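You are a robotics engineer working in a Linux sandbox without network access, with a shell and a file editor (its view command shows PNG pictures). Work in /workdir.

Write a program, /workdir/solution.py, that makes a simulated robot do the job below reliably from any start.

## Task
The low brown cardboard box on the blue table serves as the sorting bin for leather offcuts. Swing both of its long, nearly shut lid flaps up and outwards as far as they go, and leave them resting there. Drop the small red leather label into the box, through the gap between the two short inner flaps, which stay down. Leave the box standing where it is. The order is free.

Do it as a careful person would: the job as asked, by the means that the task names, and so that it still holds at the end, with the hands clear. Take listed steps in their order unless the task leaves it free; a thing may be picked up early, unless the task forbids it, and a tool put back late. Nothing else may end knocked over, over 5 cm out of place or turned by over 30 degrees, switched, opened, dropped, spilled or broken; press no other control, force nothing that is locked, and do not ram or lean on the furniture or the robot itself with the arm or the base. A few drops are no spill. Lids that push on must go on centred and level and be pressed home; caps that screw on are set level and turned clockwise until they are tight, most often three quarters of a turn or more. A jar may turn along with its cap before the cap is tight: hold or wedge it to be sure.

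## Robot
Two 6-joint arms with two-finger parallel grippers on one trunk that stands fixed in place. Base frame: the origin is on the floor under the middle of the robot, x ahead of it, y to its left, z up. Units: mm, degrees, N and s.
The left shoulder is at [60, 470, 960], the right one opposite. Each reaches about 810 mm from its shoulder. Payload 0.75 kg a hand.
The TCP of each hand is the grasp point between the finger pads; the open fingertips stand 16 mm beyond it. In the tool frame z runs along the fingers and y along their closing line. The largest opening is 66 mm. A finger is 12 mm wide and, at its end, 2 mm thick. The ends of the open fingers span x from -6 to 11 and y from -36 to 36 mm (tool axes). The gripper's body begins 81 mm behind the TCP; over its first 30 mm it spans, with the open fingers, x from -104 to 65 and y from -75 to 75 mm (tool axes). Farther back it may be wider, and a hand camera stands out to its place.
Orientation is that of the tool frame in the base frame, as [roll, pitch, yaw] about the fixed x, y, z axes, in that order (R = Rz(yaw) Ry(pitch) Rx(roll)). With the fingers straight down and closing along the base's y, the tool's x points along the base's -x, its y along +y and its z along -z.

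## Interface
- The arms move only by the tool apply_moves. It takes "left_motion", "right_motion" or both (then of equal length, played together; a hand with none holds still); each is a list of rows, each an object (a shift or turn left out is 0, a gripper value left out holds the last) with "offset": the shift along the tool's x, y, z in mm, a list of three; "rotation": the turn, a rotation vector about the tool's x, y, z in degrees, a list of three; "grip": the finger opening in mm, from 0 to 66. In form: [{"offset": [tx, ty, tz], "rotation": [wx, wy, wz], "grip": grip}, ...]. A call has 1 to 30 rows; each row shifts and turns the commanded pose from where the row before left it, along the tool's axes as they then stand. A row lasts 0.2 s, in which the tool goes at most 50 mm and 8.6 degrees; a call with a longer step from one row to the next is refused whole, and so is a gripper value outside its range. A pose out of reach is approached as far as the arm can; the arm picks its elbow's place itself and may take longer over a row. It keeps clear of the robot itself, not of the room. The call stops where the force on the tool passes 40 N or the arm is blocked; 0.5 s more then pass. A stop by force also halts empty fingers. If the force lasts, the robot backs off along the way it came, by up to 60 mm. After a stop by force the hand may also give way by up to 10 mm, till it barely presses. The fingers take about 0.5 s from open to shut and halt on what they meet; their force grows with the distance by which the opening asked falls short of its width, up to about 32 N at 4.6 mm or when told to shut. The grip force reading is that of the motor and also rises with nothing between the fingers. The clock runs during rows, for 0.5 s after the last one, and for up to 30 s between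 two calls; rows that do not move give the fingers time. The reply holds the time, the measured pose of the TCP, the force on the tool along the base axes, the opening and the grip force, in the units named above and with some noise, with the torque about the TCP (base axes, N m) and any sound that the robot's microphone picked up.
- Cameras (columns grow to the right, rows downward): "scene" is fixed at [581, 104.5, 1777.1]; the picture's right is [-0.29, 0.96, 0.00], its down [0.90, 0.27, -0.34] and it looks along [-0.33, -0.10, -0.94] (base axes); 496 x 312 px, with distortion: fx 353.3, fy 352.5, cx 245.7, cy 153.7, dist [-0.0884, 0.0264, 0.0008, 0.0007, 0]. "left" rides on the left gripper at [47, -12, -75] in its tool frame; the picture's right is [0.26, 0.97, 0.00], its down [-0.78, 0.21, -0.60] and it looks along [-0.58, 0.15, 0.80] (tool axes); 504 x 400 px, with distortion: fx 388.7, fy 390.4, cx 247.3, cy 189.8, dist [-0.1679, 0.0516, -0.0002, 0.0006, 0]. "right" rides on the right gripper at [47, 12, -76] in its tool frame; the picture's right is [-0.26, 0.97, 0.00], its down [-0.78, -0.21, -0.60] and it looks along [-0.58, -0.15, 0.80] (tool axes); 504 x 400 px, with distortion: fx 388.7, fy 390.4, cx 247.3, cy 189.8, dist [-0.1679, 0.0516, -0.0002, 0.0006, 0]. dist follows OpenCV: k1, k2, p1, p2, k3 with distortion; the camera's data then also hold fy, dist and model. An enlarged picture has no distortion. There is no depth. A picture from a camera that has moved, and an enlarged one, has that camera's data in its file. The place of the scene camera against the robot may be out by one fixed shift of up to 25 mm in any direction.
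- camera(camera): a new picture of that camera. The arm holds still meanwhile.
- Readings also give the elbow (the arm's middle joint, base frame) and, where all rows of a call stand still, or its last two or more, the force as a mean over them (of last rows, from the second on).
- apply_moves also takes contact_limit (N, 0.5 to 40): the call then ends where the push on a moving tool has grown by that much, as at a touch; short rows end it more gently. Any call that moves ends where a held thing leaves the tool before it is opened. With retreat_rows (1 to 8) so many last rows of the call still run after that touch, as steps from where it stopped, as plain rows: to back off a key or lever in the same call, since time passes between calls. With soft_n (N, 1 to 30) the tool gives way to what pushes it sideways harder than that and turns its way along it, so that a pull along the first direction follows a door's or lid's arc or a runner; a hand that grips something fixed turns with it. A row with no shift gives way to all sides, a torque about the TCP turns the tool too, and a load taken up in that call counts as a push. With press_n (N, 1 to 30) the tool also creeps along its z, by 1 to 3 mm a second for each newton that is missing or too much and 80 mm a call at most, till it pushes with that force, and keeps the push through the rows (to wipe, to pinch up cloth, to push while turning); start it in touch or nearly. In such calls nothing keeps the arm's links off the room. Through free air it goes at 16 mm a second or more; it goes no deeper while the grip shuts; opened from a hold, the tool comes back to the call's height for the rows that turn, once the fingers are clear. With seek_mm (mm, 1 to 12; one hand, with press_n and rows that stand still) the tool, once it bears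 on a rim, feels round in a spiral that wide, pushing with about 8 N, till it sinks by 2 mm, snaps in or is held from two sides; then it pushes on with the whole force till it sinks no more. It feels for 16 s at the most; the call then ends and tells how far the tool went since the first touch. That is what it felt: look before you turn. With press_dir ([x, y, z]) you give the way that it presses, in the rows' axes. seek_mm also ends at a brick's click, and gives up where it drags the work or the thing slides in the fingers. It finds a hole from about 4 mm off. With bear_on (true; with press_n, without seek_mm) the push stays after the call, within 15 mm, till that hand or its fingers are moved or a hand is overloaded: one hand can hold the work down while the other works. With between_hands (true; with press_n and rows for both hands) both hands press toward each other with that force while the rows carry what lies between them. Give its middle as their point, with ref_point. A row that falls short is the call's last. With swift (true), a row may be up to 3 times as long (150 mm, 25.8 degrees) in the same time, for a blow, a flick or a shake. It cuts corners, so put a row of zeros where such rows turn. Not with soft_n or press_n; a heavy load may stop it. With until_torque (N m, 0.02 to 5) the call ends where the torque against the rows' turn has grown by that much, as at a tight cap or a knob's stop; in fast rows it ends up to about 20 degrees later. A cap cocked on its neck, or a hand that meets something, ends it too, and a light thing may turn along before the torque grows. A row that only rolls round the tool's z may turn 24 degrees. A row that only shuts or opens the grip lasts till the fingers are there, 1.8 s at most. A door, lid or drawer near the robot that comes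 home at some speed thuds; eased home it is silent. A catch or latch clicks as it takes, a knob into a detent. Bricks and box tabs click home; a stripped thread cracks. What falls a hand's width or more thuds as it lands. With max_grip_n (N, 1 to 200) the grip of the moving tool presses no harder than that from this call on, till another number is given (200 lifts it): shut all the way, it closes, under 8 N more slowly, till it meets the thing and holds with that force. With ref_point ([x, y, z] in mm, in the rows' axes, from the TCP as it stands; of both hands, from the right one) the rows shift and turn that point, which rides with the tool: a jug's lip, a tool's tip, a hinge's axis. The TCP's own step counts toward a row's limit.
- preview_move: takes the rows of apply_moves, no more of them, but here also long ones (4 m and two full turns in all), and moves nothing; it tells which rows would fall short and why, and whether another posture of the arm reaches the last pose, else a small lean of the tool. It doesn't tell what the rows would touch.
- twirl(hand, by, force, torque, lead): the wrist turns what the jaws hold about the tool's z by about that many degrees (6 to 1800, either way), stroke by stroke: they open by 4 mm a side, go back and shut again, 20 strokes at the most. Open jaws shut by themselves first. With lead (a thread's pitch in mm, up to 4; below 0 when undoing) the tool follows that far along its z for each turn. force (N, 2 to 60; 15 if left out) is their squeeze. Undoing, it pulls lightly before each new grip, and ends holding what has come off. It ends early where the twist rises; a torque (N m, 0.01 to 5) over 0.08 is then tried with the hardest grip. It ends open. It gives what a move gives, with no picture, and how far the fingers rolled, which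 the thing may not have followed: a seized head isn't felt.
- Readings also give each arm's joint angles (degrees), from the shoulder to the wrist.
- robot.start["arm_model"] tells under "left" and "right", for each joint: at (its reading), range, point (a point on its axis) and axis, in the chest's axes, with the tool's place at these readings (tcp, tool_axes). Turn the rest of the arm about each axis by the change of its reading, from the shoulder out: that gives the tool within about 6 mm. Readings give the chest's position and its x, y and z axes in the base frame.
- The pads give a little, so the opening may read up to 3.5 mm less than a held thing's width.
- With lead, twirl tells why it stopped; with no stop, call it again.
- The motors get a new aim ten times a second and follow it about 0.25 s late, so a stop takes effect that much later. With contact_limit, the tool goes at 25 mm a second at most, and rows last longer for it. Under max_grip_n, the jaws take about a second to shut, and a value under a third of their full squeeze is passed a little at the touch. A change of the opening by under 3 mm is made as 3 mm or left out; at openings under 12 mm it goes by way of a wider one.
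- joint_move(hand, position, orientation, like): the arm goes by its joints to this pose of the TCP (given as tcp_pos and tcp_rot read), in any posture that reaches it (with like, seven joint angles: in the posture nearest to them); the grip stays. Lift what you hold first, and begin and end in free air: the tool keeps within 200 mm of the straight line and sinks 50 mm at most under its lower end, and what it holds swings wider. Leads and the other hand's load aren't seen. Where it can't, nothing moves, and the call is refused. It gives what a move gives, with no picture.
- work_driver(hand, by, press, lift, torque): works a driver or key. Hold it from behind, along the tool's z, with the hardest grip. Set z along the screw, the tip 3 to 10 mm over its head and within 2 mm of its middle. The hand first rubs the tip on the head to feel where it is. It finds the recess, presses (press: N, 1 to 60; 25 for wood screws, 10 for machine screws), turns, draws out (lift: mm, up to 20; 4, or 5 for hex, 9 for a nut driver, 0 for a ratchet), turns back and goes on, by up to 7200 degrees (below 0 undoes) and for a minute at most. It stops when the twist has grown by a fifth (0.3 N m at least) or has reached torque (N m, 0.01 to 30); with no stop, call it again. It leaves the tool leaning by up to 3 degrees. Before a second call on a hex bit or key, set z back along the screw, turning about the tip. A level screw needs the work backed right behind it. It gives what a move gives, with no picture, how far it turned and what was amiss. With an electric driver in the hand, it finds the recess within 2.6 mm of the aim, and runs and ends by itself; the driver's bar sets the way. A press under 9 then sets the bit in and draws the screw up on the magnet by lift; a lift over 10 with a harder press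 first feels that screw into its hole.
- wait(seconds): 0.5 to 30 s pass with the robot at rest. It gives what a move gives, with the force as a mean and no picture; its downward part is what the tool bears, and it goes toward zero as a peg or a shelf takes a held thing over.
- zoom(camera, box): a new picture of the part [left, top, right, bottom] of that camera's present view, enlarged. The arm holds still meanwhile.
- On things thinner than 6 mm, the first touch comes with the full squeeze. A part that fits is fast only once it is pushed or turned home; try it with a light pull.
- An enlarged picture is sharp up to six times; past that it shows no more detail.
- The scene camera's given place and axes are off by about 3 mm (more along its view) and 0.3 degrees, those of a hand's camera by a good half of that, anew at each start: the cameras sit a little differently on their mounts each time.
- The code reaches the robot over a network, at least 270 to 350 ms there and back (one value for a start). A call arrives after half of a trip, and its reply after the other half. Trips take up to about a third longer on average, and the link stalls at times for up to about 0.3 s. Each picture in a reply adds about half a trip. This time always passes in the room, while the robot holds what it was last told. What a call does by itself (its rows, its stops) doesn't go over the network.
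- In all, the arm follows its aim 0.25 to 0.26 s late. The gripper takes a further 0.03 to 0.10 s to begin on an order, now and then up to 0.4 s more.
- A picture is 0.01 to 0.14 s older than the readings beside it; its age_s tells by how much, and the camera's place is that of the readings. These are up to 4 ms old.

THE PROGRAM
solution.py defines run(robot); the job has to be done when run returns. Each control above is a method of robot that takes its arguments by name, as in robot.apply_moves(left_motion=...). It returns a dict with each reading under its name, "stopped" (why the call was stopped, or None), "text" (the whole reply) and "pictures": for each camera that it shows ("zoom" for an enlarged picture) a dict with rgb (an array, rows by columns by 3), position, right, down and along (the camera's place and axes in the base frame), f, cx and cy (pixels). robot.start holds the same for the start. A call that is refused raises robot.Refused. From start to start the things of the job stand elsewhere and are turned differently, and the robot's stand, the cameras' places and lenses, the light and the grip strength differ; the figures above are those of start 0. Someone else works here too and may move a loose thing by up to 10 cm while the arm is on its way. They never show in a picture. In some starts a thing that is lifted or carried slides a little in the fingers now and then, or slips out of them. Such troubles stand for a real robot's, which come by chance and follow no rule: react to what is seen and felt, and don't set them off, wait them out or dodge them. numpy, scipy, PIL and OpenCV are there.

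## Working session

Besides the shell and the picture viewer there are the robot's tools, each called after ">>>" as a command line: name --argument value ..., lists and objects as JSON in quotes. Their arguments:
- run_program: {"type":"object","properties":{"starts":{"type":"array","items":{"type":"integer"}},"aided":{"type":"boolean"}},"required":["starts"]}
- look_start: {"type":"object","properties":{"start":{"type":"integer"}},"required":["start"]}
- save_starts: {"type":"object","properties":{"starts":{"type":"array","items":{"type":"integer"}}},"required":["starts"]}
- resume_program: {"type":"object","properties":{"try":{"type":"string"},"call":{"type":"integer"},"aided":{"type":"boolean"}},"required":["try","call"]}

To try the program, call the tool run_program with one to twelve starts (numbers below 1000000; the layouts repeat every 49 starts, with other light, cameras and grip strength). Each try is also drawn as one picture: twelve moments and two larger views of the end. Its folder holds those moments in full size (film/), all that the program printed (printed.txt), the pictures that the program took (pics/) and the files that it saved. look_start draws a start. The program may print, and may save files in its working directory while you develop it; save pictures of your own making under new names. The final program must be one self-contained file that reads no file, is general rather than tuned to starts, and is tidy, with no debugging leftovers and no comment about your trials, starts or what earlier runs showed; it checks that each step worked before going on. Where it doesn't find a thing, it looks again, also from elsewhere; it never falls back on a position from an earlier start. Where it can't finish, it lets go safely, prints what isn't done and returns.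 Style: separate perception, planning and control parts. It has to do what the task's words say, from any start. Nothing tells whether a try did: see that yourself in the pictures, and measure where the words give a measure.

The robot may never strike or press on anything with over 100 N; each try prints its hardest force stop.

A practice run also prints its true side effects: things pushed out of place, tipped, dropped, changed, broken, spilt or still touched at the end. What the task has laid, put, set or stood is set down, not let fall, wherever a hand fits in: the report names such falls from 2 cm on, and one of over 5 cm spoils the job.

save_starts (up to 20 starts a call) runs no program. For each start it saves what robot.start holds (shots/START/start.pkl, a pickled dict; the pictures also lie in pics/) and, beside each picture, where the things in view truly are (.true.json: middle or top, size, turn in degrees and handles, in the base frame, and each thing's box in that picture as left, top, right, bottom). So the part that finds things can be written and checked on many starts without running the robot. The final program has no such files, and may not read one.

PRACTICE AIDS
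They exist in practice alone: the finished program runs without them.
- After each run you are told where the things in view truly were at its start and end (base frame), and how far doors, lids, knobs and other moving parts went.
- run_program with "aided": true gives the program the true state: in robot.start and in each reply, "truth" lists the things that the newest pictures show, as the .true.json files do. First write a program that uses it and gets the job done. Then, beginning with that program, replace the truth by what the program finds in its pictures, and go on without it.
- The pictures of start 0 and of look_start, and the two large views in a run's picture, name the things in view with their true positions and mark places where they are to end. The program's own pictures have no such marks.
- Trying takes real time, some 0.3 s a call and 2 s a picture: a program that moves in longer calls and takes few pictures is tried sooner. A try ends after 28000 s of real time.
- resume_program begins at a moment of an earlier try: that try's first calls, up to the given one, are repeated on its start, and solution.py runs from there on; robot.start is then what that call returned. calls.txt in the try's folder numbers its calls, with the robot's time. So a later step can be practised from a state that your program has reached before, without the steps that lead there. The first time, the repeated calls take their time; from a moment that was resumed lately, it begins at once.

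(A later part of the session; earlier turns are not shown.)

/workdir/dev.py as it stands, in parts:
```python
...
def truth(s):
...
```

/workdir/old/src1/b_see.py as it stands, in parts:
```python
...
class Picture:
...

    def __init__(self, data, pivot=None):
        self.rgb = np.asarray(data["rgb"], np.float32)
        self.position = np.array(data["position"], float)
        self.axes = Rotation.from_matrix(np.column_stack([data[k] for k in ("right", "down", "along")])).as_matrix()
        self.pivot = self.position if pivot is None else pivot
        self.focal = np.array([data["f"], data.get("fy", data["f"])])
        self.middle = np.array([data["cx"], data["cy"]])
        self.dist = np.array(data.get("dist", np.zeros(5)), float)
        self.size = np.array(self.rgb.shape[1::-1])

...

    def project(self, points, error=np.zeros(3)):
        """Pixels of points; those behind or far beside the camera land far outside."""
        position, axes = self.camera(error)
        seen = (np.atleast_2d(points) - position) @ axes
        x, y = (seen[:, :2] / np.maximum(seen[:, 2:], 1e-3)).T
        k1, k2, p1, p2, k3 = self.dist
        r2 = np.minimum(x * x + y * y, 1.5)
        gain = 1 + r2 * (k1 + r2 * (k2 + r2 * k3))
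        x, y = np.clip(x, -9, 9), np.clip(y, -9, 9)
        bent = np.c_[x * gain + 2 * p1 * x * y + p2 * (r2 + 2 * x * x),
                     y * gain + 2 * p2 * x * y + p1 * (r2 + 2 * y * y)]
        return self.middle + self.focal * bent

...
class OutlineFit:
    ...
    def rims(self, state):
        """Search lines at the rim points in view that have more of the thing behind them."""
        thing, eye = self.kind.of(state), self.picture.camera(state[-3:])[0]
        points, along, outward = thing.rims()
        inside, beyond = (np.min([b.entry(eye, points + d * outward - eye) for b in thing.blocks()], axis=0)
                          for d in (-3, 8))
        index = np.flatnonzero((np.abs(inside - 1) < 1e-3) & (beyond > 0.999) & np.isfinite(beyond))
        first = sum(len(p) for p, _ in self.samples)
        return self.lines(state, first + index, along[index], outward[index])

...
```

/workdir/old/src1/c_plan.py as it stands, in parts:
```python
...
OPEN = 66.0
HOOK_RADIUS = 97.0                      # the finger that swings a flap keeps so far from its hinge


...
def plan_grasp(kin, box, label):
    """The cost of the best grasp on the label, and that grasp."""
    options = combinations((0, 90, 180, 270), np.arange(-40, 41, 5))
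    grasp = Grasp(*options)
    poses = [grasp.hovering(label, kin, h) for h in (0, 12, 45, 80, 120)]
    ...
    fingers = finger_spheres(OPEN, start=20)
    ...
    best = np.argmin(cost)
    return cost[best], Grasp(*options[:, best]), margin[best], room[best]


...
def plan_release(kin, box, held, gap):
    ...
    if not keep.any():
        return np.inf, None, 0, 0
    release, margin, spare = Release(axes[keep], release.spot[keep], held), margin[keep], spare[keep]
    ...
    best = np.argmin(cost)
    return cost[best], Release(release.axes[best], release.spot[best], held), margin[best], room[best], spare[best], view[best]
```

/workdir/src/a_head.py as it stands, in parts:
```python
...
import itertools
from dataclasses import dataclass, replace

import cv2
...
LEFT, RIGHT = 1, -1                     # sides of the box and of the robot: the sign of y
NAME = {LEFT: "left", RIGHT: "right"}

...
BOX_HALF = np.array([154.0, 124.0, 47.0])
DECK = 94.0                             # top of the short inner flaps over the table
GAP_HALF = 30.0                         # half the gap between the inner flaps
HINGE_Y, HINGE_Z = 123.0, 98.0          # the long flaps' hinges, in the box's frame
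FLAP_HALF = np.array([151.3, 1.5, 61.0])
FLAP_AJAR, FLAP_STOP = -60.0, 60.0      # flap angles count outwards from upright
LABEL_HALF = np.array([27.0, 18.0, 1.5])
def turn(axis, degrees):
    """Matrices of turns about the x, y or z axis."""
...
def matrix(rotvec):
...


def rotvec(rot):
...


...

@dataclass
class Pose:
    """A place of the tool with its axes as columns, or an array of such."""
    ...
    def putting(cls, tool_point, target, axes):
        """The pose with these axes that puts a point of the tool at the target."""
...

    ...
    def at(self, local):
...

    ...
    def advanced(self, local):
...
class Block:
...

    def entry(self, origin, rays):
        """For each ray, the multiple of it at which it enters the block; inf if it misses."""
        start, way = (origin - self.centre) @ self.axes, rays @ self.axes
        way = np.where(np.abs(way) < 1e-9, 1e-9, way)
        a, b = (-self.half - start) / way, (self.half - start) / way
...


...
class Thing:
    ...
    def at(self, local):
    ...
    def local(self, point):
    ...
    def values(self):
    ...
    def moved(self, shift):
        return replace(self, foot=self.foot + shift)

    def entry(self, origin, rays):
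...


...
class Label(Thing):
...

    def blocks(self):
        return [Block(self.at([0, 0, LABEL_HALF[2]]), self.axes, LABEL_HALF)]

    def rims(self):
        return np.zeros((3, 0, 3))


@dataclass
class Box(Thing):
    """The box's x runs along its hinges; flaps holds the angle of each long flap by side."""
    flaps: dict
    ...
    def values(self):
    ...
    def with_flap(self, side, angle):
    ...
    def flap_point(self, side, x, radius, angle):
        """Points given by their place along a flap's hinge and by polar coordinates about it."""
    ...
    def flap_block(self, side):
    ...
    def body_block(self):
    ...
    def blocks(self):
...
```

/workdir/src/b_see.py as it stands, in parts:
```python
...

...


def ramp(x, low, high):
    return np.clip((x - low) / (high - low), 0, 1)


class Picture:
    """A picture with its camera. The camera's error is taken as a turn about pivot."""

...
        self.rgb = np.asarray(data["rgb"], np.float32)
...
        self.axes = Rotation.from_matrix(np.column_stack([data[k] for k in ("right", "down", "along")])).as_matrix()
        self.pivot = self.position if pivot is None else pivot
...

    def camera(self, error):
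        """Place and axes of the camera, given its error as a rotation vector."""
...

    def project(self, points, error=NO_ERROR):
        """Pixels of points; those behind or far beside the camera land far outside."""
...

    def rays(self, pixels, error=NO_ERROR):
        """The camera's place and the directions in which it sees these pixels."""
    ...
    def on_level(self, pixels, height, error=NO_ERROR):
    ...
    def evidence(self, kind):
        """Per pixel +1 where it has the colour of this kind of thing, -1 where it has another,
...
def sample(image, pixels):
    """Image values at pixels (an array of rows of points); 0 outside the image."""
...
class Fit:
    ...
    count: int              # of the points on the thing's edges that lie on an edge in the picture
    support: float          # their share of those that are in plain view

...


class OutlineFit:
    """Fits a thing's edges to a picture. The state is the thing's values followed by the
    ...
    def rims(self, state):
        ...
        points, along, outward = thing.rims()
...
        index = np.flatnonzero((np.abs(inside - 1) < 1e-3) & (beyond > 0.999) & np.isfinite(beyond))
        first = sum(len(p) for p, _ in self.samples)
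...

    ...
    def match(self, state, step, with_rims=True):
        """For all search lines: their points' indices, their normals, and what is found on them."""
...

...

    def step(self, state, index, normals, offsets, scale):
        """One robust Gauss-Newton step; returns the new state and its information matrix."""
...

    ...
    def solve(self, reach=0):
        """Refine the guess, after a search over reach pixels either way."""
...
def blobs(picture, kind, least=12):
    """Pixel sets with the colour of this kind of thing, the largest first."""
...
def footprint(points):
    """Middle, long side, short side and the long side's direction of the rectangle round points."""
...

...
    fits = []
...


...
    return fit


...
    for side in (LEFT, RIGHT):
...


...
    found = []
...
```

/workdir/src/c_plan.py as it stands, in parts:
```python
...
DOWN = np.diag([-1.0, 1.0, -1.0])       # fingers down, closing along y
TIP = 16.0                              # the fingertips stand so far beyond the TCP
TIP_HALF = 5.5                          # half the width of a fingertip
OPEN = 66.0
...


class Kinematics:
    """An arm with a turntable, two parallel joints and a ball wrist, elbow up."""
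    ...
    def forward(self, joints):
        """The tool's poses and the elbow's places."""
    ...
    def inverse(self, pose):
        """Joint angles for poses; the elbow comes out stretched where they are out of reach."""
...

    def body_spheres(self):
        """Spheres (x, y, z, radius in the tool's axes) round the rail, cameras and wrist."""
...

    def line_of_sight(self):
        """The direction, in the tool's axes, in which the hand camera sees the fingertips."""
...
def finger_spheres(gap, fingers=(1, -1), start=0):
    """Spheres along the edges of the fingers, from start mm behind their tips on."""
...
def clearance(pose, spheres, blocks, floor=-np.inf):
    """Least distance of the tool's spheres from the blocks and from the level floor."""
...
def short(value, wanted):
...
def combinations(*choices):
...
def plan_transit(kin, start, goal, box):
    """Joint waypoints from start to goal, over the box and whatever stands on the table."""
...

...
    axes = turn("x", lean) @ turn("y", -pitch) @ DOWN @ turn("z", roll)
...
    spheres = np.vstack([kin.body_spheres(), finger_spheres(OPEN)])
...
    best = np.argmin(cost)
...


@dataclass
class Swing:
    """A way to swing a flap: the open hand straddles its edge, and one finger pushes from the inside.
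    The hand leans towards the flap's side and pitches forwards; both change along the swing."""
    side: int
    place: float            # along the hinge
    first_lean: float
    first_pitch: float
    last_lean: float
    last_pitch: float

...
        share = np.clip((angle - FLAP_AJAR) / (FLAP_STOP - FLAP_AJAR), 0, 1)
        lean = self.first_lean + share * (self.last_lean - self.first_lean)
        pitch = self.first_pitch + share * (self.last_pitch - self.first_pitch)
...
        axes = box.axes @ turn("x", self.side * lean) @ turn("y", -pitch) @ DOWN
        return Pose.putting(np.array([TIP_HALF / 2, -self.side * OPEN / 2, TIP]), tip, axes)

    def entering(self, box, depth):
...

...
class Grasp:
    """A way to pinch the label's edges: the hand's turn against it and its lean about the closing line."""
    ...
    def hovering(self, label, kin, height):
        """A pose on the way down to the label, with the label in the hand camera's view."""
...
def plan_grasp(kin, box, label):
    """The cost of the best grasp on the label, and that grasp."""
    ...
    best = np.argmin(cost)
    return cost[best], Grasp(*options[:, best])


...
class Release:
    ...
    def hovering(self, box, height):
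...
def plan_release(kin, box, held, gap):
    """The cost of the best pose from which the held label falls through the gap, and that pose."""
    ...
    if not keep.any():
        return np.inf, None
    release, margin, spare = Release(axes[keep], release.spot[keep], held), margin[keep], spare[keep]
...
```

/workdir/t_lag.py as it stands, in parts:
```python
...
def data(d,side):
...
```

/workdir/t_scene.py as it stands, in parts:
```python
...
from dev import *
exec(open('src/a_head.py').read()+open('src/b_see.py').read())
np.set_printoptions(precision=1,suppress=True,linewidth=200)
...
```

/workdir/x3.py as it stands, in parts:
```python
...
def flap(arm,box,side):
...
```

```bash
cd /workdir && mkdir -p old && cp -r src old/src1 && python - <<'EOF'
import re
a=open('src/a_head.py').read()
a=a.replace('''BOX_HALF = np.array([154.0, 124.0, 47.0])''','''TABLE_GUESS = 820.0                     # a workbench's height, to start the first fit from
BOX_HALF = np.array([154.0, 124.0, 47.0])''')
a=a.replace('''    def blocks(self):
        return [self.body_block(), self.flap_block(LEFT), self.flap_block(RIGHT)]
''','''    def blocks(self):
        return [self.body_block(), self.flap_block(LEFT), self.flap_block(RIGHT)]

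    def entry(self, origin, rays):
        return np.min([block.entry(origin, rays) for block in self.blocks()], axis=0)

    def in_gap(self, point):
        x, y, z = self.local(point)
        return abs(x) < GAP_HALF and abs(y) < BOX_HALF[1] and z < DECK + 5
''')
open('src/a_head.py','w').write(a)

b=open('src/b_see.py').read()
b=b.replace('''    def __init__(self, data, pivot=None):
        self.rgb = np.asarray(data["rgb"], np.float32)
        self.position = np.array(data["position"], float)
''','''    def __init__(self, data, pivot=None, shift=0.0):
        self.rgb = np.asarray(data["rgb"], np.float32)
        self.position = np.array(data["position"], float) + shift
''')
b=b.replace('''        inside, beyond = (np.min([b.entry(eye, points + d * outward - eye) for b in thing.blocks()], axis=0)
                          for d in (-3, 8))
''','''        inside, beyond = (thing.entry(eye, points + d * outward - eye) for d in (-3, 8))
''')
a=open('src/a_head.py').read()
a=a.replace('''    def entry(self, origin, rays):
        return np.min([block.entry(origin, rays) for block in self.blocks()], axis=0)

''','')
a=a.replace('''        return replace(self, foot=self.foot + shift)
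''','''        return replace(self, foot=self.foot + shift)

    def entry(self, origin, rays):
        return np.min([block.entry(origin, rays) for block in self.blocks()], axis=0)
''')
open('src/a_head.py','w').write(a)
b=b.replace('''    support: float          # their share of those that are in plain view
''','''    support: float          # their share of those that are in plain view

    def holds(self, count):
        return self.count >= count and self.support >= 0.7
''')
b=b.replace('''    def step(self, state, index''','''    def agreement(self, state):
        """How many sample points lie near an edge, less those that plainly lie on none."""
        _, _, offsets, found, open_view = self.match(state, 1)
        near = found * np.exp(-(offsets / 3) ** 2)
        return np.sum(near - (1 - near) * open_view)

    def step(self, state, index''')
b=b.rstrip('\n')+'''


def discover_box(picture):
    """The box with its flaps ajar, from the largest patches of cardboard colour in a scene picture."""
    fits = []
    for pixels in blobs(picture, Box, 2000)[:3]:
        middle, _, _, yaw = footprint(picture.on_level(pixels, TABLE_GUESS + HINGE_Z + 12))
        guess = Box(np.r_[middle, TABLE_GUESS], yaw, {LEFT: FLAP_AJAR, RIGHT: FLAP_AJAR})
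        fits.append(OutlineFit(picture, guess, NO_ERROR, [30, 30, 30, 15, 1, 1, 0.3, 0.3, 0.3]).solve(8))
    fits = [fit for fit in fits if fit.holds(80)]
    return max(fits, key=lambda fit: fit.count).thing if fits else None


def follow_box(picture, box):
    """The fit of a box that may have been pushed about the table since it was last seen."""
    fitter = OutlineFit(picture, box, NO_ERROR, [40, 40, 1, 10, 1, 1, 0.1, 0.1, 0.1])
    fit = fitter.solve()
    if fit.support < 0.85:
        reach = 120 * picture.focal[0] / np.linalg.norm(box.foot - picture.position)
        fit = max(fit, fitter.solve(reach), key=lambda each: each.count)
    return fit


def measure_flaps(picture, box):
    """The fit of a box whose flaps may stand at any angle."""
    sigma = [6, 6, 1, 2, 3, 3, 0.1, 0.1, 0.1]
    fitter = OutlineFit(picture, box, NO_ERROR, sigma)
    for side in (LEFT, RIGHT):
        expected = box.flaps[side]
        choices = [box.with_flap(side, angle) for angle in np.r_[expected, -87:FLAP_STOP + 4:3]]
        box = max(choices, key=lambda each: fitter.agreement(np.r_[each.values(), NO_ERROR])
                  + 3 * (each.flaps[side] == expected))
    return OutlineFit(picture, box, NO_ERROR, sigma).solve()


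def find_label(picture, error, box, level=None):
    """The label, if the picture shows it on the table or on top of the box.
    Unless its level is given, it is taken to lie on what the camera would see there without it."""
    found = []
    for pixels in blobs(picture, Label, 40)[:8]:
        eye, (ray,) = picture.rays(pixels.mean(axis=0), error)
        depth = box.entry(eye, ray)
        height = level or (eye[2] + depth * ray[2] if np.isfinite(depth) else box.foot[2])
        middle, length, width, yaw = footprint(picture.on_level(pixels, height + 2, error))
        label = Label(np.r_[middle, height], yaw)
        misfit = np.abs([length, width] / (2 * LABEL_HALF[:2]) - 1).sum()
        if misfit < 0.7 and np.linalg.norm(label.foot - box.foot) < 520 and not box.in_gap(label.foot):
            found.append((misfit, label))
    return min(found, key=lambda each: each[0])[1] if found else None


def shows_red(picture, error, point):
    """Whether the picture has the label's colour round this point."""
    ticks = np.arange(-30, 31, 6)
    pixels = picture.project(point, error) + np.array(list(itertools.product(ticks, ticks)))
    return np.mean(sample(picture.evidence(Label)[0], pixels[None]) > 0.3) > 0.2


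def edge_offsets(picture, box, side):
    """How far, in mm, the picture's edges lie beside the box's sample points.
    It is nan where there is no edge, and near the flap on this side."""
    fitter = OutlineFit(picture, box, NO_ERROR, np.ones(9))
    points = fitter.points(fitter.prior)
    index, _, offsets, found, _ = fitter.match(fitter.prior, 1)
    result = np.full(len(points), np.nan)
    result[index[found]] = offsets[found]
    result[side * box.local(points)[:, 1] > 90] = np.nan
    return result * np.linalg.norm(points - picture.position, axis=1) / picture.focal[0]


def drift(before, after):
    """How far the box has moved between two sets of edge offsets."""
    change = (after - before)[np.isfinite(after - before)]
    if len(change) < 15:
        return 0.0
    return np.percentile(np.abs(np.median(sliding_window_view(change, 9), axis=1)), 90)


class SceneCamera:
    """The fixed camera. shift corrects its place, once a hand camera has seen the box."""

    def __init__(self, robot):
        self.robot, self.shift = robot, np.zeros(3)

    def picture(self):
        return Picture(self.robot.camera(camera="scene")["pictures"]["scene"], shift=self.shift)

    def close_up(self, box):
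        view, middle = Picture(self.robot.start["pictures"]["scene"], shift=self.shift), box.at([0, 0, DECK])
        width = min(700 * view.focal[0] / np.linalg.norm(middle - view.position), view.size[0])
        half = np.floor(view.size * width / view.size[0] / 2)
        centre = np.clip(view.project(middle)[0].round(), half, view.size - half)
        frame = [int(v) for v in np.r_[centre - half, centre + half]]
        return Picture(self.robot.zoom(camera="scene", box=frame)["pictures"]["zoom"], shift=self.shift)


'''
b=b.replace('''def ramp(x, low, high):''','''NO_ERROR = np.zeros(3)


def ramp(x, low, high):''').replace('error=np.zeros(3)','error=NO_ERROR')
open('src/b_see.py','w').write(b)

c=open('src/c_plan.py').read()
c=c.replace('''HOOK_RADIUS = 97.0                      # the finger that swings a flap keeps so far from its hinge
''','''HOOK = 25.0                             # the finger that swings a flap reaches so far past its edge
SIDESTEP = 13.0                         # and passes the edge at this distance on its way in
''')
i,j=c.index('@dataclass\nclass Swing:'),c.index('@dataclass\nclass Grasp:')
c=c[:i]+'''def plan_view(kin, box, target, distance, near):
    """A pose, in a posture near these joint angles, from which the hand camera sees the target."""
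    lean, pitch, roll = combinations(np.arange(-60, 61, 10), np.arange(-20, 61, 10), np.arange(0, 360, 15))
    axes = turn("x", lean) @ turn("y", -pitch) @ DOWN @ turn("z", roll)
    pose = Pose.putting([0, 0, TIP] + distance * kin.line_of_sight(), target, axes)
    joints, sight = kin.inverse(pose), axes @ kin.line_of_sight()
    spheres = np.vstack([kin.body_spheres(), finger_spheres(OPEN)])
    margin, room = kin.margin(joints), clearance(pose, spheres, box.blocks(), box.foot[2] + 90)
    hidden = box.entry(target, -sight) < np.inf
    cost = (short(margin, 15) ** 2 / 10 + short(room, 70) / 2 + 40 * hidden
            + np.degrees(np.arccos(-sight[:, 2])) / 4 + np.linalg.norm(joints - near, axis=1) / 5)
    cost[(margin < 3) | (room < 45)] = np.inf
    best = np.argmin(cost)
    return cost[best], pose[best]


@dataclass
class Swing:
    """A way to swing a flap: the open hand straddles its edge, and one finger pushes from the inside.
    The hand leans towards the flap's side and pitches forwards; both change along the swing."""
    side: int
    place: float            # along the hinge
    first_lean: float
    first_pitch: float
    last_lean: float
    last_pitch: float

    def pose(self, box, angle, depth=HOOK, aside=0.0):
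        """The pose with the fingertip depth mm past the edge of the flap at this angle, and aside mm off it."""
        share = np.clip((angle - FLAP_AJAR) / (FLAP_STOP - FLAP_AJAR), 0, 1)
        lean = self.first_lean + share * (self.last_lean - self.first_lean)
        pitch = self.first_pitch + share * (self.last_pitch - self.first_pitch)
        way_in = box.axes @ turn("x", -self.side * np.maximum(angle, -lean - 10))
        tip = box.flap_point(self.side, self.place, 2 * FLAP_HALF[2], angle) + way_in @ [0, -self.side * aside, -depth]
        axes = box.axes @ turn("x", self.side * lean) @ turn("y", -pitch) @ DOWN
        return Pose.putting(np.array([TIP_HALF / 2, -self.side * OPEN / 2, TIP]), tip, axes)

    def entering(self, box, depth):
        """A pose on the way in; the finger closes up to the flap once its tip is past the edge."""
        return self.pose(box, box.flaps[self.side], depth, np.interp(depth, [6, HOOK], [SIDESTEP, 5]))

    def leaving(self, box):
        """The pose in which the hand is clear of the open flap."""
        return self.pose(box, FLAP_STOP, HOOK - 10, 40)


def plan_swing(kin, box, side):
    """The cost of the best way for this arm to swing a flap, and that way."""
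    options = combinations((-40, -65, -90, -115), (0, 10, 20, 30, 38), (0, 12, 25, 37, 50),
                           (-30, -10, 10, 25, 40, 52, 64), (0, 15, 30, 45))
    swing, start = Swing(side, *options), box.flaps[side]
    steps = [(swing.entering(box, depth), start) for depth in (-45, 6, HOOK)]
    steps += [(swing.pose(box, a), a) for a in np.linspace(min(start, FLAP_STOP - 20), FLAP_STOP + 4, 8)]
    steps += [(swing.leaving(box), FLAP_STOP)]
    idle = np.vstack([kin.body_spheres(), finger_spheres(OPEN, (side,))])
    joints = np.array([kin.inverse(pose) for pose, _ in steps])
    margin = kin.margin(joints).min(axis=0)
    room = np.min([clearance(pose, idle, box.with_flap(side, a).blocks()) for pose, a in steps], axis=0)
    slit = np.min([clearance(pose, finger_spheres(OPEN, (-side,)), [box.body_block(), box.flap_block(-side)])
                   for pose, _ in steps[:4]], axis=0)
    twist = np.abs(np.diff(joints, axis=0)).max(axis=(0, 2))
    cost = (short(margin, 20) ** 2 / 10 + short(room, 22) + 2 * short(slit, 10) + twist / 5
            + np.abs(swing.first_lean - 22) / 3 + swing.first_pitch / 4 + np.abs(swing.place + 55) / 15
            + np.abs(swing.last_lean - 20) / 15 + swing.last_pitch / 15)
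    cost[(margin < 3) | (room < 8) | (slit < 0)] = np.inf
    best = np.argmin(cost)
    return cost[best], Swing(side, *options[:, best])


'''+c[j:]
c=c.replace("return cost[best], Grasp(*options[:, best]), margin[best], room[best]","return cost[best], Grasp(*options[:, best])")
c=c.replace("return np.inf, None, 0, 0","return np.inf, None")
c=c.replace("held), margin[best], room[best], spare[best], view[best]","held)")
open('src/c_plan.py','w').write(c)
EOF
cat > t_plan.py <<'EOF'
import time
from dev import *
exec(open('src/a_head.py').read()+open('src/b_see.py').read()+open('src/c_plan.py').read())
np.set_printoptions(precision=0,suppress=True,linewidth=200)
def tbox(T):
    b=T['cardboard box']; return Box(np.array([*b['centre'][:2],820.]),b['yaw'],{LEFT:T['cardboard box back flap']['now'],RIGHT:T['cardboard box front flap']['now']})
def tlab(T):
    l=T['red leather label']; return Label(np.array([*l['centre'][:2],820.]),l['yaw'])
st=start(1); K={s:Kinematics(s,st['arm_model'][NAME[s]],st['chest position']) for s in (LEFT,RIGHT)}
if __name__=='__main__':
  for n in (0,5,8,9,14,21,27,35,44,45,48,37,20,23,24,6):
    T=truth(n); b=tbox(T); l=tlab(T); t=time.time()
    out=f'{n:2d} {b.foot[:2]}'
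    for s,bb in ((LEFT,b),(RIGHT,b.with_flap(LEFT,60)),(RIGHT,b)):
        out+=' | '+NAME[s][0].upper(); P=[(*plan_swing(K[a],bb,s),a) for a in (LEFT,RIGHT)]
        out+=' %3.0f %3.0f '%(P[0][0],P[1][0]); c,sw,a=min(P,key=lambda p:p[0])
        if bb is not b or s==LEFT: out+=str(np.array(list(vars(sw).values())[1:]))+' v%.0f'%plan_view(K[a],bb,bb.at([sw.place,0,165]),170,K[a].inverse(sw.entering(bb,-45)))[0]
    print(out,'%.1f'%(time.time()-t))
  print(np.array([start(s)['pictures']['scene']['position'] for s in range(60)]).T)
EOF
python t_plan.py
```

```text
 0 [456.   3.] | L  16 inf [-115.   10.   12.   25.    0.] v12 | R   9  27 [-65.  30.   0.  64.  15.] v12 | R  10  39  2.7
 5 [500.  45.] | L  18 inf [-90.  10.  25.  25.   0.] v15 | R  13  24 [-115.   30.    0.   64.    0.] v13 | R  16  35  2.4
 8 [557. 100.] | L  16 inf [-115.   10.   12.   25.    0.] v13 | R  11 inf [-115.   30.    0.   64.    0.] v13 | R  12 inf  2.2
 9 [520. -19.] | L  35  22 [-115.   20.   12.   64.   45.] v13 | R inf  19 [-90.  20.  50.  10.   0.] v20 | R inf  24  2.2
14 [520.   9.] | L  25  49 [-90.  10.  37.  10.   0.] v17 | R  22  21 [-115.   20.   50.   10.    0.] v20 | R  25  28  2.3
21 [461.  88.] | L  11 inf [-90.  10.   0.  25.   0.] v12 | R   5 inf [-65.  20.   0.  52.   0.] v12 | R   5 inf  2.3
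27 [551.  69.] | L  25 inf [-90.  10.  37.  10.   0.] v17 | R  17  28 [-115.   38.    0.   64.   15.] v14 | R  24  38  2.2
35 [520. -14.] | L  30  22 [-115.   20.   12.   64.   45.] v13 | R inf  19 [-90.  20.  50.  10.   0.] v20 | R inf  25  2.1
44 [531. -19.] | L  26 inf [-90.  10.  37.  10.   0.] v18 | R  22  25 [-115.   30.   12.   64.   45.] v14 | R  30  32  2.6
45 [570.   4.] | L  37 inf [-115.   10.   50.   10.    0.] v20 | R inf  25 [-90.  10.  50.  10.   0.] v20 | R inf  37  2.4
48 [570.  16.] | L  28 inf [-115.   10.   37.   10.    0.] v18 | R  37  27 [-115.   10.   50.   10.    0.] v20 | R  54  38  2.5
37 [ 470. -154.] | L inf   4 [-65.  20.   0.  40.   0.] v12 | R inf   8 [-65.  20.  12.  25.   0.] v14 | R inf   9  2.3
20 [ 520. -168.] | L inf   5 [-65.  20.   0.  52.   0.] v12 | R inf   8 [-65.  20.  12.  25.   0.] v14 | R inf   9  2.4
23 [520. -44.] | L  39  14 [-115.   20.    0.   52.   45.] v11 | R inf  16 [-90.  20.  37.  25.   0.] v18 | R inf  18  2.4
24 [520. -24.] | L  37  21 [-90.  20.  12.  64.  45.] v13 | R inf  19 [-115.   20.   37.   25.    0.] v17 | R inf  21  2.3
 6 [512. -45.] | L  27  26 [-115.   20.   12.   64.   30.] v12 | R  23  20 [-90.  20.  50.  10.   0.] v20 | R  31  26  2.4
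[[ 581.  480.  597.  585.  710.  672.  541.  354.  497.  482.  390.  642.  517.  736.  665.  492.  476.  416.  449.  692.  633.  614.  374.  573.  549.  728.  564.  590.  574.  650.  597.  571.
   649.  570.  648.  354.  375.  696.  623.  526.  291.  526.  656.  503.  701.  636.  110.  666.  481.  406.  520.  434.  703.  702.  357.  660.  276.  565.  585.  434.]
 [ 104.  -95.   -3.   96.    1.   58.   23. -132.  316. -192. -208. -216.    7.   44.  -76. -114. -164.   38. -135.  140.  -31. -166.  190.   84.  -99. -223.  -54.  181. -293.   81. -111. -152.
   -99.  290.   45.    7. -125.   18.  207.   60.   42.   21. -117.  100.   60.  -14.  158.   78. -132.   98. -130.  -66.  -66. -187. -141.  -57. -213.   59. -130. -107.]
 [1777. 1846. 1789. 1941. 1902. 1804. 1942. 1835. 1793. 1785. 1829. 1825. 1799. 1911. 1945. 1985. 1813. 1822. 1920. 1749. 1959. 2143. 1815. 1939. 1876. 1766. 1799. 1827. 1824. 1964. 1810. 1853.
  1943. 1936. 1809. 1794. 1814. 1901. 1772. 1911. 2320. 1814. 1861. 1820. 1811. 1816. 1859. 1922. 1789. 1798. 1838. 1806. 1910. 1872. 1821. 1810. 2169. 1848. 1789. 1844.]]
```

```bash
cd /workdir && cat > src/d_ctl.py <<'EOF'
# ============================================================================
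# Control
# ============================================================================

class Setback(Exception):
    """A step did not work; the job looks again and carries on."""


class Arm:
    """One arm with its hand camera. Poses given to it are true ones, as far as the hand
    camera's last fit has shown the error of the readings."""

    # Each joint's angle less its command, as the angle grows and as it falls, with the hand at
    # the shoulder; the second joint sags more for each mm that it holds the hand out.
    LAG = np.array([[-0.17, -0.76, -0.03, -0.18, -0.28, -0.18], [0.17, 0.41, 0.93, 0.18, 0.28, 0.18]])
    LAG_PER_MM = np.array([[0, 0.0017, 0, 0, 0, 0], [0, 0.0036, 0, 0, 0, 0]])

    def __init__(self, robot, side):
        self.robot, self.side, self.name = robot, side, NAME[side]
        self.kin = Kinematics(side, robot.start["arm_model"][self.name], robot.start["chest position"])
        self.error = NO_ERROR               # turns the tool's axes as read into the true ones
        self.learned_lag = np.zeros((2, 6))
        self.take(robot.start)
        self.rest()

    def take(self, reply):
        axes = Rotation.from_euler("xyz", reply[f"{self.name}_tcp_rot"], degrees=True).as_matrix()
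        self.reading = Pose(np.array(reply[f"{self.name}_tcp_pos"], float), axes)
        self.joints = self.kin.inverse(self.reading)
        self.gap = reply[f"{self.name}_finger_gap"]

    def rest(self):
        """Command the arm to where it is, so that its command is known."""
        self.command, self.aim = self.reading, self.joints
        self.slack = np.full(6, 0.5)        # of each joint: 0 after its angle grew, 1 after it fell
        angles = Rotation.from_matrix(self.reading.axes).as_euler("xyz", degrees=True)
        with suppress(self.robot.Refused):
            self.take(self.robot.joint_move(hand=self.name, position=self.reading.position.tolist(),
                                            orientation=angles.tolist()))

    def true_pose(self, joints):
        pose = self.kin.forward(joints)[0]
        return Pose(pose.position, matrix(self.error) @ pose.axes)

    @property
    def pose(self):
        return self.true_pose(self.joints)

    def joints_for(self, pose):
        joints = self.kin.inverse(Pose(pose.position, matrix(-self.error) @ pose.axes))
        return np.clip(joints, self.kin.low - [0, 0, 6, 0, 4, 0], self.kin.high - 1.5)

    def picture(self):
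        return Picture(self.robot.camera(camera=self.name)["pictures"][self.name], self.reading.position)

    def send(self, rows, **options):
        for first in range(0, len(rows), 30):
            try:
                reply = self.robot.apply_moves(**{f"{self.name}_motion": rows[first:first + 30]}, **options)
            except self.robot.Refused as refusal:
                reply = {"stopped": refusal}
            else:
                self.take(reply)
            if reply["stopped"] or "out of reach" in reply["text"]:
                self.rest()
                raise Setback(f"the {self.name} arm stopped early: {reply['stopped'] or 'out of reach'}")

    def rows_to(self, pose):
        """Rows that take the command to this pose."""
        shift, spin = pose.position - self.command.position, rotvec(self.command.axes.T @ pose.axes)
        count = int(max(np.linalg.norm(shift) / 45, np.linalg.norm(spin) / 8)) + 1
        rows = [{"offset": (shift @ self.command.axes @ matrix(spin * k / count) / count).tolist(),
                 "rotation": (spin / count).tolist()} for k in range(count)]
        self.command = pose
        return rows

    def lags(self):
        radius = np.linalg.norm((self.kin.forward(self.aim)[0].position - self.kin.shoulder)[:2])
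        return self.LAG + self.LAG_PER_MM * radius + self.learned_lag

    def learn_lags(self, before):
        """After a move through free air, correct the lags of the joints that moved or fell short."""
        surprise = self.joints - self.kin.inverse(self.command) - self.lags()
        way = np.array([[1], [-1]])
        shown = (self.slack == [[0], [1]]) & ((way * (self.joints - before) > 0.1) | (way * surprise < 0))
        self.learned_lag = np.clip(self.learned_lag + 0.6 * shown * surprise, -0.6, 0.6)

    def follow(self, waypoints, pace=30.0, grip=None, free=True):
        """Go through joint waypoints at about pace mm a row, leading each joint by its lag."""
        before, rows = self.joints, []
        for goal in waypoints:
            ends = self.kin.forward(np.array([self.aim, goal]))[0]
            length = max(np.linalg.norm(np.diff(ends.position, axis=0)), 5 * np.abs(goal - self.aim).max())
            for step in np.linspace(self.aim, goal, int(length / pace) + 2)[1:]:
                self.slack, self.aim = np.clip(self.slack - 9 * (step - self.aim), 0, 1), step
                growing, falling = self.lags()
                command = step - growing - self.slack * (falling - growing)
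                rows += self.rows_to(self.kin.forward(np.minimum(command, self.kin.high - 0.5))[0])
        if grip is not None:
            rows[0]["grip"] = float(grip)
        self.send(rows)
        if free:
            self.learn_lags(before)

    def miss(self, pose):
        """How far the fingertips are from where this pose has them."""
        return np.linalg.norm(self.pose.at([0, 0, TIP]) - pose.at([0, 0, TIP]))

    def move(self, *poses, within=np.inf, **options):
        """Go straight through the poses, and close in on the last one to within so many mm."""
        waypoints, last = [], self.true_pose(self.aim)
        for pose in poses:
            shift, spin = pose.position - last.position, rotvec(pose.axes @ last.axes.T)
            for share in np.linspace(0, 1, int(np.linalg.norm(shift) / 30) + 2)[1:]:
                waypoints.append(self.joints_for(Pose(last.position + share * shift, matrix(share * spin) @ last.axes)))
            last = pose
        self.follow(waypoints, **options)
        for _ in range(4):
            if self.miss(last) > within:
                self.aim = np.where(np.abs(self.joints - self.aim) > 0.12, self.joints, self.aim)
                self.follow(waypoints[-1:], pace=10)
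        if self.miss(last) > within + 4:
            raise Setback(f"the {self.name} hand did not get to its place")

    def travel(self, pose, box, **options):
        """Go to a pose by a way that clears the box."""
        self.follow(plan_transit(self.kin, self.aim, self.joints_for(pose), box)[1:], **options)

    def park(self, box):
        self.travel(self.kin.parking(), box)

    def back_off(self):
        """Draw the fingers out along their own direction."""
        self.move(self.pose.advanced([0, 0, -55]).moved([0, 0, 15]), pace=15, free=False)

    def touch_down(self, height):
        """Sink in short steps, from about this height over a surface, till the fingertips
        stand on it; then take the weight off them."""
        surface, stalls = self.reading.position[2] - height, 0
        for _ in range(int(height / 3) + 5):
            before = self.reading.position[2]
            self.move(self.true_pose(self.aim).moved([0, 0, -3.0]), free=False)
            stalls = stalls + 1 if before - self.reading.position[2] < 0.7 else 0
            if stalls >= (1 if before < surface + 7 else 2):
                self.aim, self.slack = self.joints, 0.25 + self.slack / 2
                self.follow([self.aim], free=False)
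                return
        raise Setback("the fingertips met nothing to stand on")

    def grip(self, opening, **options):
        """Open or shut the fingers, and wait till they are at rest."""
        for _ in range(4):
            before = self.gap
            self.send([{"grip": float(opening)}] + [{"offset": [0.0, 0.0, 0.0]}] * 2, **options)
            if abs(self.gap - before) < 0.6 or abs(self.gap - opening) < 1.5:
                return


EOF
cat > src/e_job.py <<'EOF'
# ============================================================================
# The job
# ============================================================================

GRIP_FORCE = 10.0
MOST_STEPS = 12


class Job:
    """Looks, does the step that is due, parks the hand and looks again, till all is done."""

    def __init__(self, robot):
        self.robot, self.scene = robot, SceneCamera(robot)
        self.arms = [Arm(robot, side) for side in (LEFT, RIGHT)]
        self.box = None
        self.label = None                   # where it was last seen outside the box
        self.pushed_home = set()            # flaps that have been pushed against their stops
        self.dropped = False

    # ---- looking ----

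    def survey(self):
        """With both hands parked, see how the box and its flaps stand and where the label is."""
        overview = self.scene.picture()
        if self.box is None:
            self.box = discover_box(overview) or discover_box(Picture(self.robot.start["pictures"]["scene"]))
            if self.box is None:
                raise Setback("the box is not to be seen")
        box = follow_box(overview, self.box).thing
        fit = measure_flaps(self.scene.close_up(box), box)
        if not fit.holds(80):
            raise Setback("the box is not plain to see")
        self.box = fit.thing
        self.note_label(find_label(overview, NO_ERROR, self.box))

    def note_label(self, label):
        if label is not None:
            self.label, self.dropped = label, False

    def confirm_box(self):
        """Before a hand goes near the box, make sure that it has not been moved."""
        fit = follow_box(self.scene.picture(), self.box)
        if fit.holds(50) and np.linalg.norm(fit.thing.foot - self.box.foot) > 15:
            self.box = fit.thing
            raise Setback("the box has been moved")

    def sight_box(self, arm, doubt, reach):
        """Locate the box, known to within about doubt mm, with the hand camera."""
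        sigma = [doubt] * 3 + [0.4, 1, 1] + [min(doubt / 4, 3)] * 3
        fit = OutlineFit(arm.picture(), self.box, arm.error, sigma).solve(reach)
        change = fit.thing.foot - self.box.foot
        if not fit.holds(30) or np.linalg.norm(self.scene.shift + change) > 50:
            raise Setback("the hand camera does not find the box where it was")
        self.box, arm.error = fit.thing, fit.error
        self.scene.shift = self.scene.shift + change
        self.label = self.label and self.label.moved(change)

    def sight_label(self, arm, picture, doubt):
        """Locate the label, known to within about doubt mm, in a picture of the hand camera."""
        sigma = [doubt] * 3 + [doubt / 2] + [min(doubt / 3, 3)] * 3
        fit = OutlineFit(picture, self.label, arm.error, sigma).solve(12)
        if not fit.holds(45):
            self.label = None
            raise Setback("the label is not where it was")
        self.label, arm.error = fit.thing, fit.error

    def search_label(self):
        """Look for the label with the hand cameras, all round the box and on top of it."""
        spots = [(0, -260, 0), (0, 0, DECK), (0, -165, 0), (-220, -170, 0), (220, -170, 0), (0, 200, 0),
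                 (-230, 80, 0), (230, 80, 0), (0, -420, 0)]
        for spot in spots:
            target = self.box.at(spot) + [0, 0, 5]
            with suppress(Setback):
                arm, view = self.choose(lambda kin: plan_view(kin, self.box, target, 260), "look round the box")
                arm.travel(view, self.box, grip=OPEN)
                self.note_label(find_label(arm.picture(), arm.error, self.box))
                arm.park(self.box)
            if self.label is not None:
                return
        raise Setback("the label is not to be seen")

    # ---- deciding ----

    def choose(self, planner, purpose, arms=None):
        """The arm with the cheapest plan, and that plan."""
        cost, plan, arm = min(((*planner(arm.kin), arm) for arm in arms or self.arms), key=lambda each: each[0])
        if not np.isfinite(cost):
            raise Setback(f"there is no safe way to {purpose}")
        return arm, plan

    def shut_flaps(self):
        return [side for side in (LEFT, RIGHT) if side not in self.pushed_home or self.box.flaps[side] < FLAP_STOP - 10]

    def undone(self):
        sides = (LEFT, RIGHT) if self.box is None else self.shut_flaps()
        return ([f"the {NAME[side]} flap is not fully open" for side in sides]
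                + ["the label is not in the box"] * (not self.dropped))

    def next_step(self):
        """An open flap overhangs the table, so the label may have to go in before the flap on its side opens."""
        sides = self.shut_flaps()
        if sides and self.dropped:
            return partial(self.open_flap, sides[0])
        if self.label is None:
            return self.search_label
        sides.sort(key=lambda side: side * self.box.local(self.label.foot)[1])
        if len(sides) == 2 or (sides and self.delivery_cost(self.box.with_flap(sides[0], FLAP_STOP))
                               < self.delivery_cost(self.box)):
            return partial(self.open_flap, sides[0])
        return self.deliver_label

    def delivery_cost(self, box):
        return min(plan_delivery(arm.kin, box, self.label)[0] for arm in self.arms)

    # ---- the flaps ----

    def open_flap(self, side):
        purpose = f"swing the {NAME[side]} flap"
        arm, swing = self.choose(lambda kin: plan_swing(kin, self.box, side), purpose)
        near = arm.kin.inverse(swing.entering(self.box, -45))
        target = self.box.at([swing.place / 2, 0, DECK + 70])
        _, view = self.choose(lambda kin: plan_view(kin, self.box, target, 170, near), "look at the box", [arm])
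        with self.working(arm):
            arm.travel(view, self.box, grip=OPEN)
            self.confirm_box()
            self.sight_box(arm, 15, 60)
            _, swing = self.choose(lambda kin: plan_swing(kin, self.box, side), purpose, [arm])
            arm.travel(swing.entering(self.box, -45), self.box)
            self.sight_box(arm, 6, 20)
            arm.move(swing.entering(self.box, -15), within=3)
            self.sight_box(arm, 4, 12)
            arm.move(*[swing.entering(self.box, depth) for depth in (-10, 6, HOOK)], pace=12)
            self.push_home(arm, swing)
            arm.move(swing.leaving(self.box), pace=15)

    def push_home(self, arm, swing):
        """Swing the flap nearly open, then on in small steps till the box itself begins to give."""
        box, side, nearly = self.box, swing.side, FLAP_STOP - 16
        angles = np.r_[box.flaps[side]:nearly:8, max(nearly, box.flaps[side] - 6)]
        self.box = box.with_flap(side, FLAP_STOP)
        arm.move(*[swing.pose(box, angle) for angle in angles], pace=15, free=False)
        seen = box.with_flap(side, angles[-1])
        before = edge_offsets(self.scene.close_up(box), seen, side)
        for angle in np.arange(angles[-1] + 3, FLAP_STOP + 7, 2):
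            arm.move(swing.pose(box, angle), pace=10, free=False)
            moved = drift(before, edge_offsets(self.scene.close_up(box), seen, side))
            if moved > (0.5 if angle > FLAP_STOP - 8 else 2.5):
                break
        self.pushed_home.add(side)

    # ---- the label ----

    def deliver_label(self):
        arm, _ = self.choose(lambda kin: plan_delivery(kin, self.box, self.label), "carry the label to the gap")
        with self.working(arm):
            grasp = self.approach_label(arm)
            self.pinch_label(arm, grasp)
            try:
                self.drop_label(arm, grasp)
            except Setback:
                self.put_label_back(arm, grasp)
                raise

    def approach_label(self, arm):
        """Bring the hand over the label, following it if it has been moved, and return the grasp."""
        for _ in range(4):
            _, grasp = self.choose(lambda kin: plan_delivery(kin, self.box, self.label), "pick up the label", [arm])
            arm.travel(grasp.hovering(self.label, arm.kin, 120), self.box, grip=OPEN)
            self.confirm_box()
            picture, expected = arm.picture(), self.label
            self.label = find_label(picture, arm.error, self.box, expected.foot[2])
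            if self.label is None:
                raise Setback("the label is not where it was")
            self.label.yaw = expected.yaw + (self.label.yaw - expected.yaw + 90) % 180 - 90
            if np.linalg.norm(self.label.foot - expected.foot) < 25 and abs(self.label.yaw - expected.yaw) < 12:
                self.sight_label(arm, picture, 15)
                return grasp
        raise Setback("the label does not stay in one place")

    def pinch_label(self, arm, grasp):
        arm.move(grasp.hovering(self.label, arm.kin, 45), grip=grasp.opening)
        self.sight_label(arm, arm.picture(), 6)
        arm.move(grasp.hovering(self.label, arm.kin, 16), pace=15)
        self.sight_label(arm, arm.picture(), 4)
        arm.move(grasp.hovering(self.label, arm.kin, 12), within=2.5, pace=10)
        arm.touch_down(arm.pose.position[2] - grasp.pose(self.label).position[2])
        arm.grip(0, max_grip_n=GRIP_FORCE)
        if abs(arm.gap - grasp.width) > 6:
            arm.grip(grasp.opening)
            raise Setback("the fingers did not close on the label's edges")

    def check_hold(self, arm, held):
        if arm.gap < 25 or not shows_red(arm.picture(), arm.error, arm.pose.at(held.centre)):
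            raise Setback("the label has slipped from the fingers")

    def drop_label(self, arm, grasp):
        held = grasp.held(self.label)
        _, release = self.choose(lambda kin: plan_release(kin, self.box, held, grasp.width), "reach the gap", [arm])
        arm.move(*[grasp.hovering(self.label, arm.kin, height) for height in (12, 60)], pace=12)
        self.check_hold(arm, held)
        arm.travel(release.hovering(self.box, 70), self.box, pace=22)
        self.confirm_box()
        self.sight_gap(arm, 8, 40)
        arm.move(release.pose(self.box), within=3, pace=15)
        self.sight_gap(arm, 4, 12)
        arm.move(release.pose(self.box), within=3, pace=10)
        self.check_hold(arm, held)
        arm.grip(min(grasp.width + 12, OPEN))
        self.label, self.dropped = None, True
        arm.move(release.hovering(self.box, 70), pace=20)
        self.note_label(find_label(arm.picture(), arm.error, self.box))

    def sight_gap(self, arm, doubt, reach):
        """The hand camera may see too little from over the gap; the last estimate is then kept."""
        with suppress(Setback):
            self.sight_box(arm, doubt, reach)

    def put_label_back(self, arm, grasp):
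        """Set the label down where it was taken up, if the fingers still hold it."""
        label, self.label = self.label, None
        if label is not None and arm.gap > 25:
            arm.back_off()
            arm.travel(grasp.hovering(label, arm.kin, 60), self.box, pace=22)
            arm.move(*[grasp.hovering(label, arm.kin, height) for height in (16, 12)], pace=12)
            arm.touch_down(12)
            self.label = label
        arm.grip(grasp.opening)

    # ---- the whole ----

    @contextmanager
    def working(self, arm):
        """However a step ends, its hand is drawn clear and parked."""
        try:
            yield
        except Setback:
            with suppress(Setback):
                arm.back_off()
            raise
        finally:
            arm.park(self.box)

    def run(self):
        for arm in self.arms:
            arm.move(arm.kin.parking())
        for remaining in range(MOST_STEPS, -1, -1):
            try:
                self.survey()
                if not self.undone() or not remaining:
                    break
                self.next_step()()
            except Setback as setback:
                print(f"Setback: {setback}.")


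def run(robot):
    job = Job(robot)
    job.run()
    undone = job.undone()
    print("Not done: " + "; ".join(undone) + "." if undone else "Both flaps are open and the label is in the box.")
EOF
python - <<'EOF'
a=open('src/a_head.py').read()
a=a.replace('''from dataclasses import dataclass, replace
''','''from contextlib import contextmanager, suppress
from dataclasses import dataclass, replace
from functools import partial
''')
open('src/a_head.py','w').write(a)
c=open('src/c_plan.py').read()
c=c.replace('''    def body_spheres(self):''','''    def parking(self):
        """A pose high beside the work, out of the scene camera's way."""
        return Pose(self.shoulder + [295, 52 * self.side, 190], DOWN)

    def body_spheres(self):''')
c=c.replace('''def plan_view(kin, box, target, distance, near):
    """A pose, in a posture near these joint angles, from which the hand camera sees the target."""''','''def plan_view(kin, box, target, distance, near=None):
    """The cost of the best pose from which the hand camera sees the target, and that pose.
    Postures near the given joint angles are preferred."""
    near = kin.inverse(kin.parking()) if near is None else near''')
c=c.rstrip('\n')+'''


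def plan_delivery(kin, box, label):
    """The cost of picking up the label and dropping it through the gap, and the grasp for that."""
    cost, grasp = plan_grasp(kin, box, label)
    if np.isfinite(cost):
        cost += plan_release(kin, box, grasp.held(label), grasp.width)[0]
    return cost, grasp


'''
open('src/c_plan.py','w').write(c)
EOF
cat > spy.py <<'EOF'


# ---- development wrapper (not part of the final program) ----
import pickle as _pickle
np.set_printoptions(precision=1, suppress=True, linewidth=250)
class _Spy:
    def __init__(s, robot):
        s._r=robot; s.log=[robot.start]; s.start=robot.start; s.Refused=robot.Refused; s.truth={}; s.n=0; s.up(robot.start)
    def up(s,r):
        for t in r.get('truth',None) or []: s.truth[t['name']]=t
    def __getattr__(s,name):
        f=getattr(s._r,name)
        def call(**kw):
            r=f(**kw); s.n+=1; r=dict(r); r['call']=(name,kw); s.log.append(r); s.up(r)
            if 'sound' in r.get('text','').lower() and 'time' in r: note('   sound:',[l for l in r['text'].split('\n') if 'sound' in l.lower()])
            return r
        return call
    def state(s):
        T=s.truth
        if 'cardboard box' not in T or 'cardboard box front flap' not in T or 'cardboard box back flap' not in T: return ''
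        b=T['cardboard box']; l=T.get('red leather label',{})
        return f"|| box {np.array(b['centre'])} {b['yaw']} t{b.get('tilt')} L {T['cardboard box back flap']['now']} R {T['cardboard box front flap']['now']} lab {np.array(l.get('centre',0))} {l.get('yaw')} t{l.get('tilt')}"
SPY=None; _F=open('trace.txt','w')
def note(*a): print(f'[{SPY.n}]',*a,file=_F,flush=True)
def _wrap(owner,name,after=None,before=None):
    f=owner[name] if isinstance(owner,dict) else getattr(owner,name)
    def g(*a,**k):
        if before: before(*a,**k)
        try: r=f(*a,**k)
        except Setback as e: note('  !!',name,e,SPY.state()); raise
        if after: after(r,*a,**k)
        return r
    if isinstance(owner,dict): owner[name]=g
    else: setattr(owner,name,g)
_wrap(OutlineFit,'solve',lambda f,o,*a: note('     fit',f.thing.values(),'d',(f.thing.values()-o.prior[:-3])[:4],'err',f.error,'%d %.2f'%(f.count,f.support)))
_wrap(Job,'survey',lambda r,j: note('SURVEY',j.box.values(),j.label and j.label.values(),'shift',j.scene.shift,SPY.state()))
_wrap(Job,'choose',lambda r,j,p,purpose,*a: note(' plan',purpose,r[0].name,r[1].spot if isinstance(r[1],Release) else '' if isinstance(r[1],Pose) else np.array(list(vars(r[1]).values()))))
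_wrap(globals(),'drift',lambda r,*a: note('   drift %.2f'%r,np.isfinite(a[0]-a[1]).sum(),SPY.state()))
_wrap(globals(),'find_label',lambda r,*a: note('   label',r and r.values()))
def _mv(r,arm,*p,**k):
    if np.linalg.norm(np.diff([q.position for q in p],axis=0))>0 or k.get('free',True): note('    move',k,'miss',arm.pose.position-p[-1].position,'F',SPY.log[-1].get(arm.name+'_ft_force'))
_wrap(Arm,'move',_mv)
_wrap(Arm,'touch_down',lambda r,arm,h: note('   touch from %.1f'%h,[(q[arm.name+'_tcp_pos'][2],q[arm.name+'_ft_force'][2]) for q in SPY.log[-8:] if 'time' in q]))
_wrap(Arm,'grip',lambda r,arm,*a,**k: note('   grip',a,arm.gap,SPY.state()))
for _n in ('open_flap','deliver_label','search_label','check_hold','put_label_back'):
    _wrap(Job,_n,lambda r,j,*a,n=_n: note(' done',n,SPY.state()))
_run=run
def run(robot):
    global SPY
    SPY=_Spy(robot)
    try: _run(SPY)
    finally: _pickle.dump(SPY.log,open('log.pkl','wb'))
EOF
cat > build.sh <<'EOF'
#!/bin/bash
# build.sh [dev files...]
cd /workdir && cat src/a_head.py src/b_see.py src/c_plan.py src/d_ctl.py src/e_job.py "$@" > solution.py && python -c "
import ast;ast.parse(open('solution.py').read())" && wc -l solution.py
EOF
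chmod +x build.sh; ./build.sh spy.py; python -m pyflakes solution.py 2>&1 | head
```

```text
1292 solution.py
python3.13: No module named pyflakes
```

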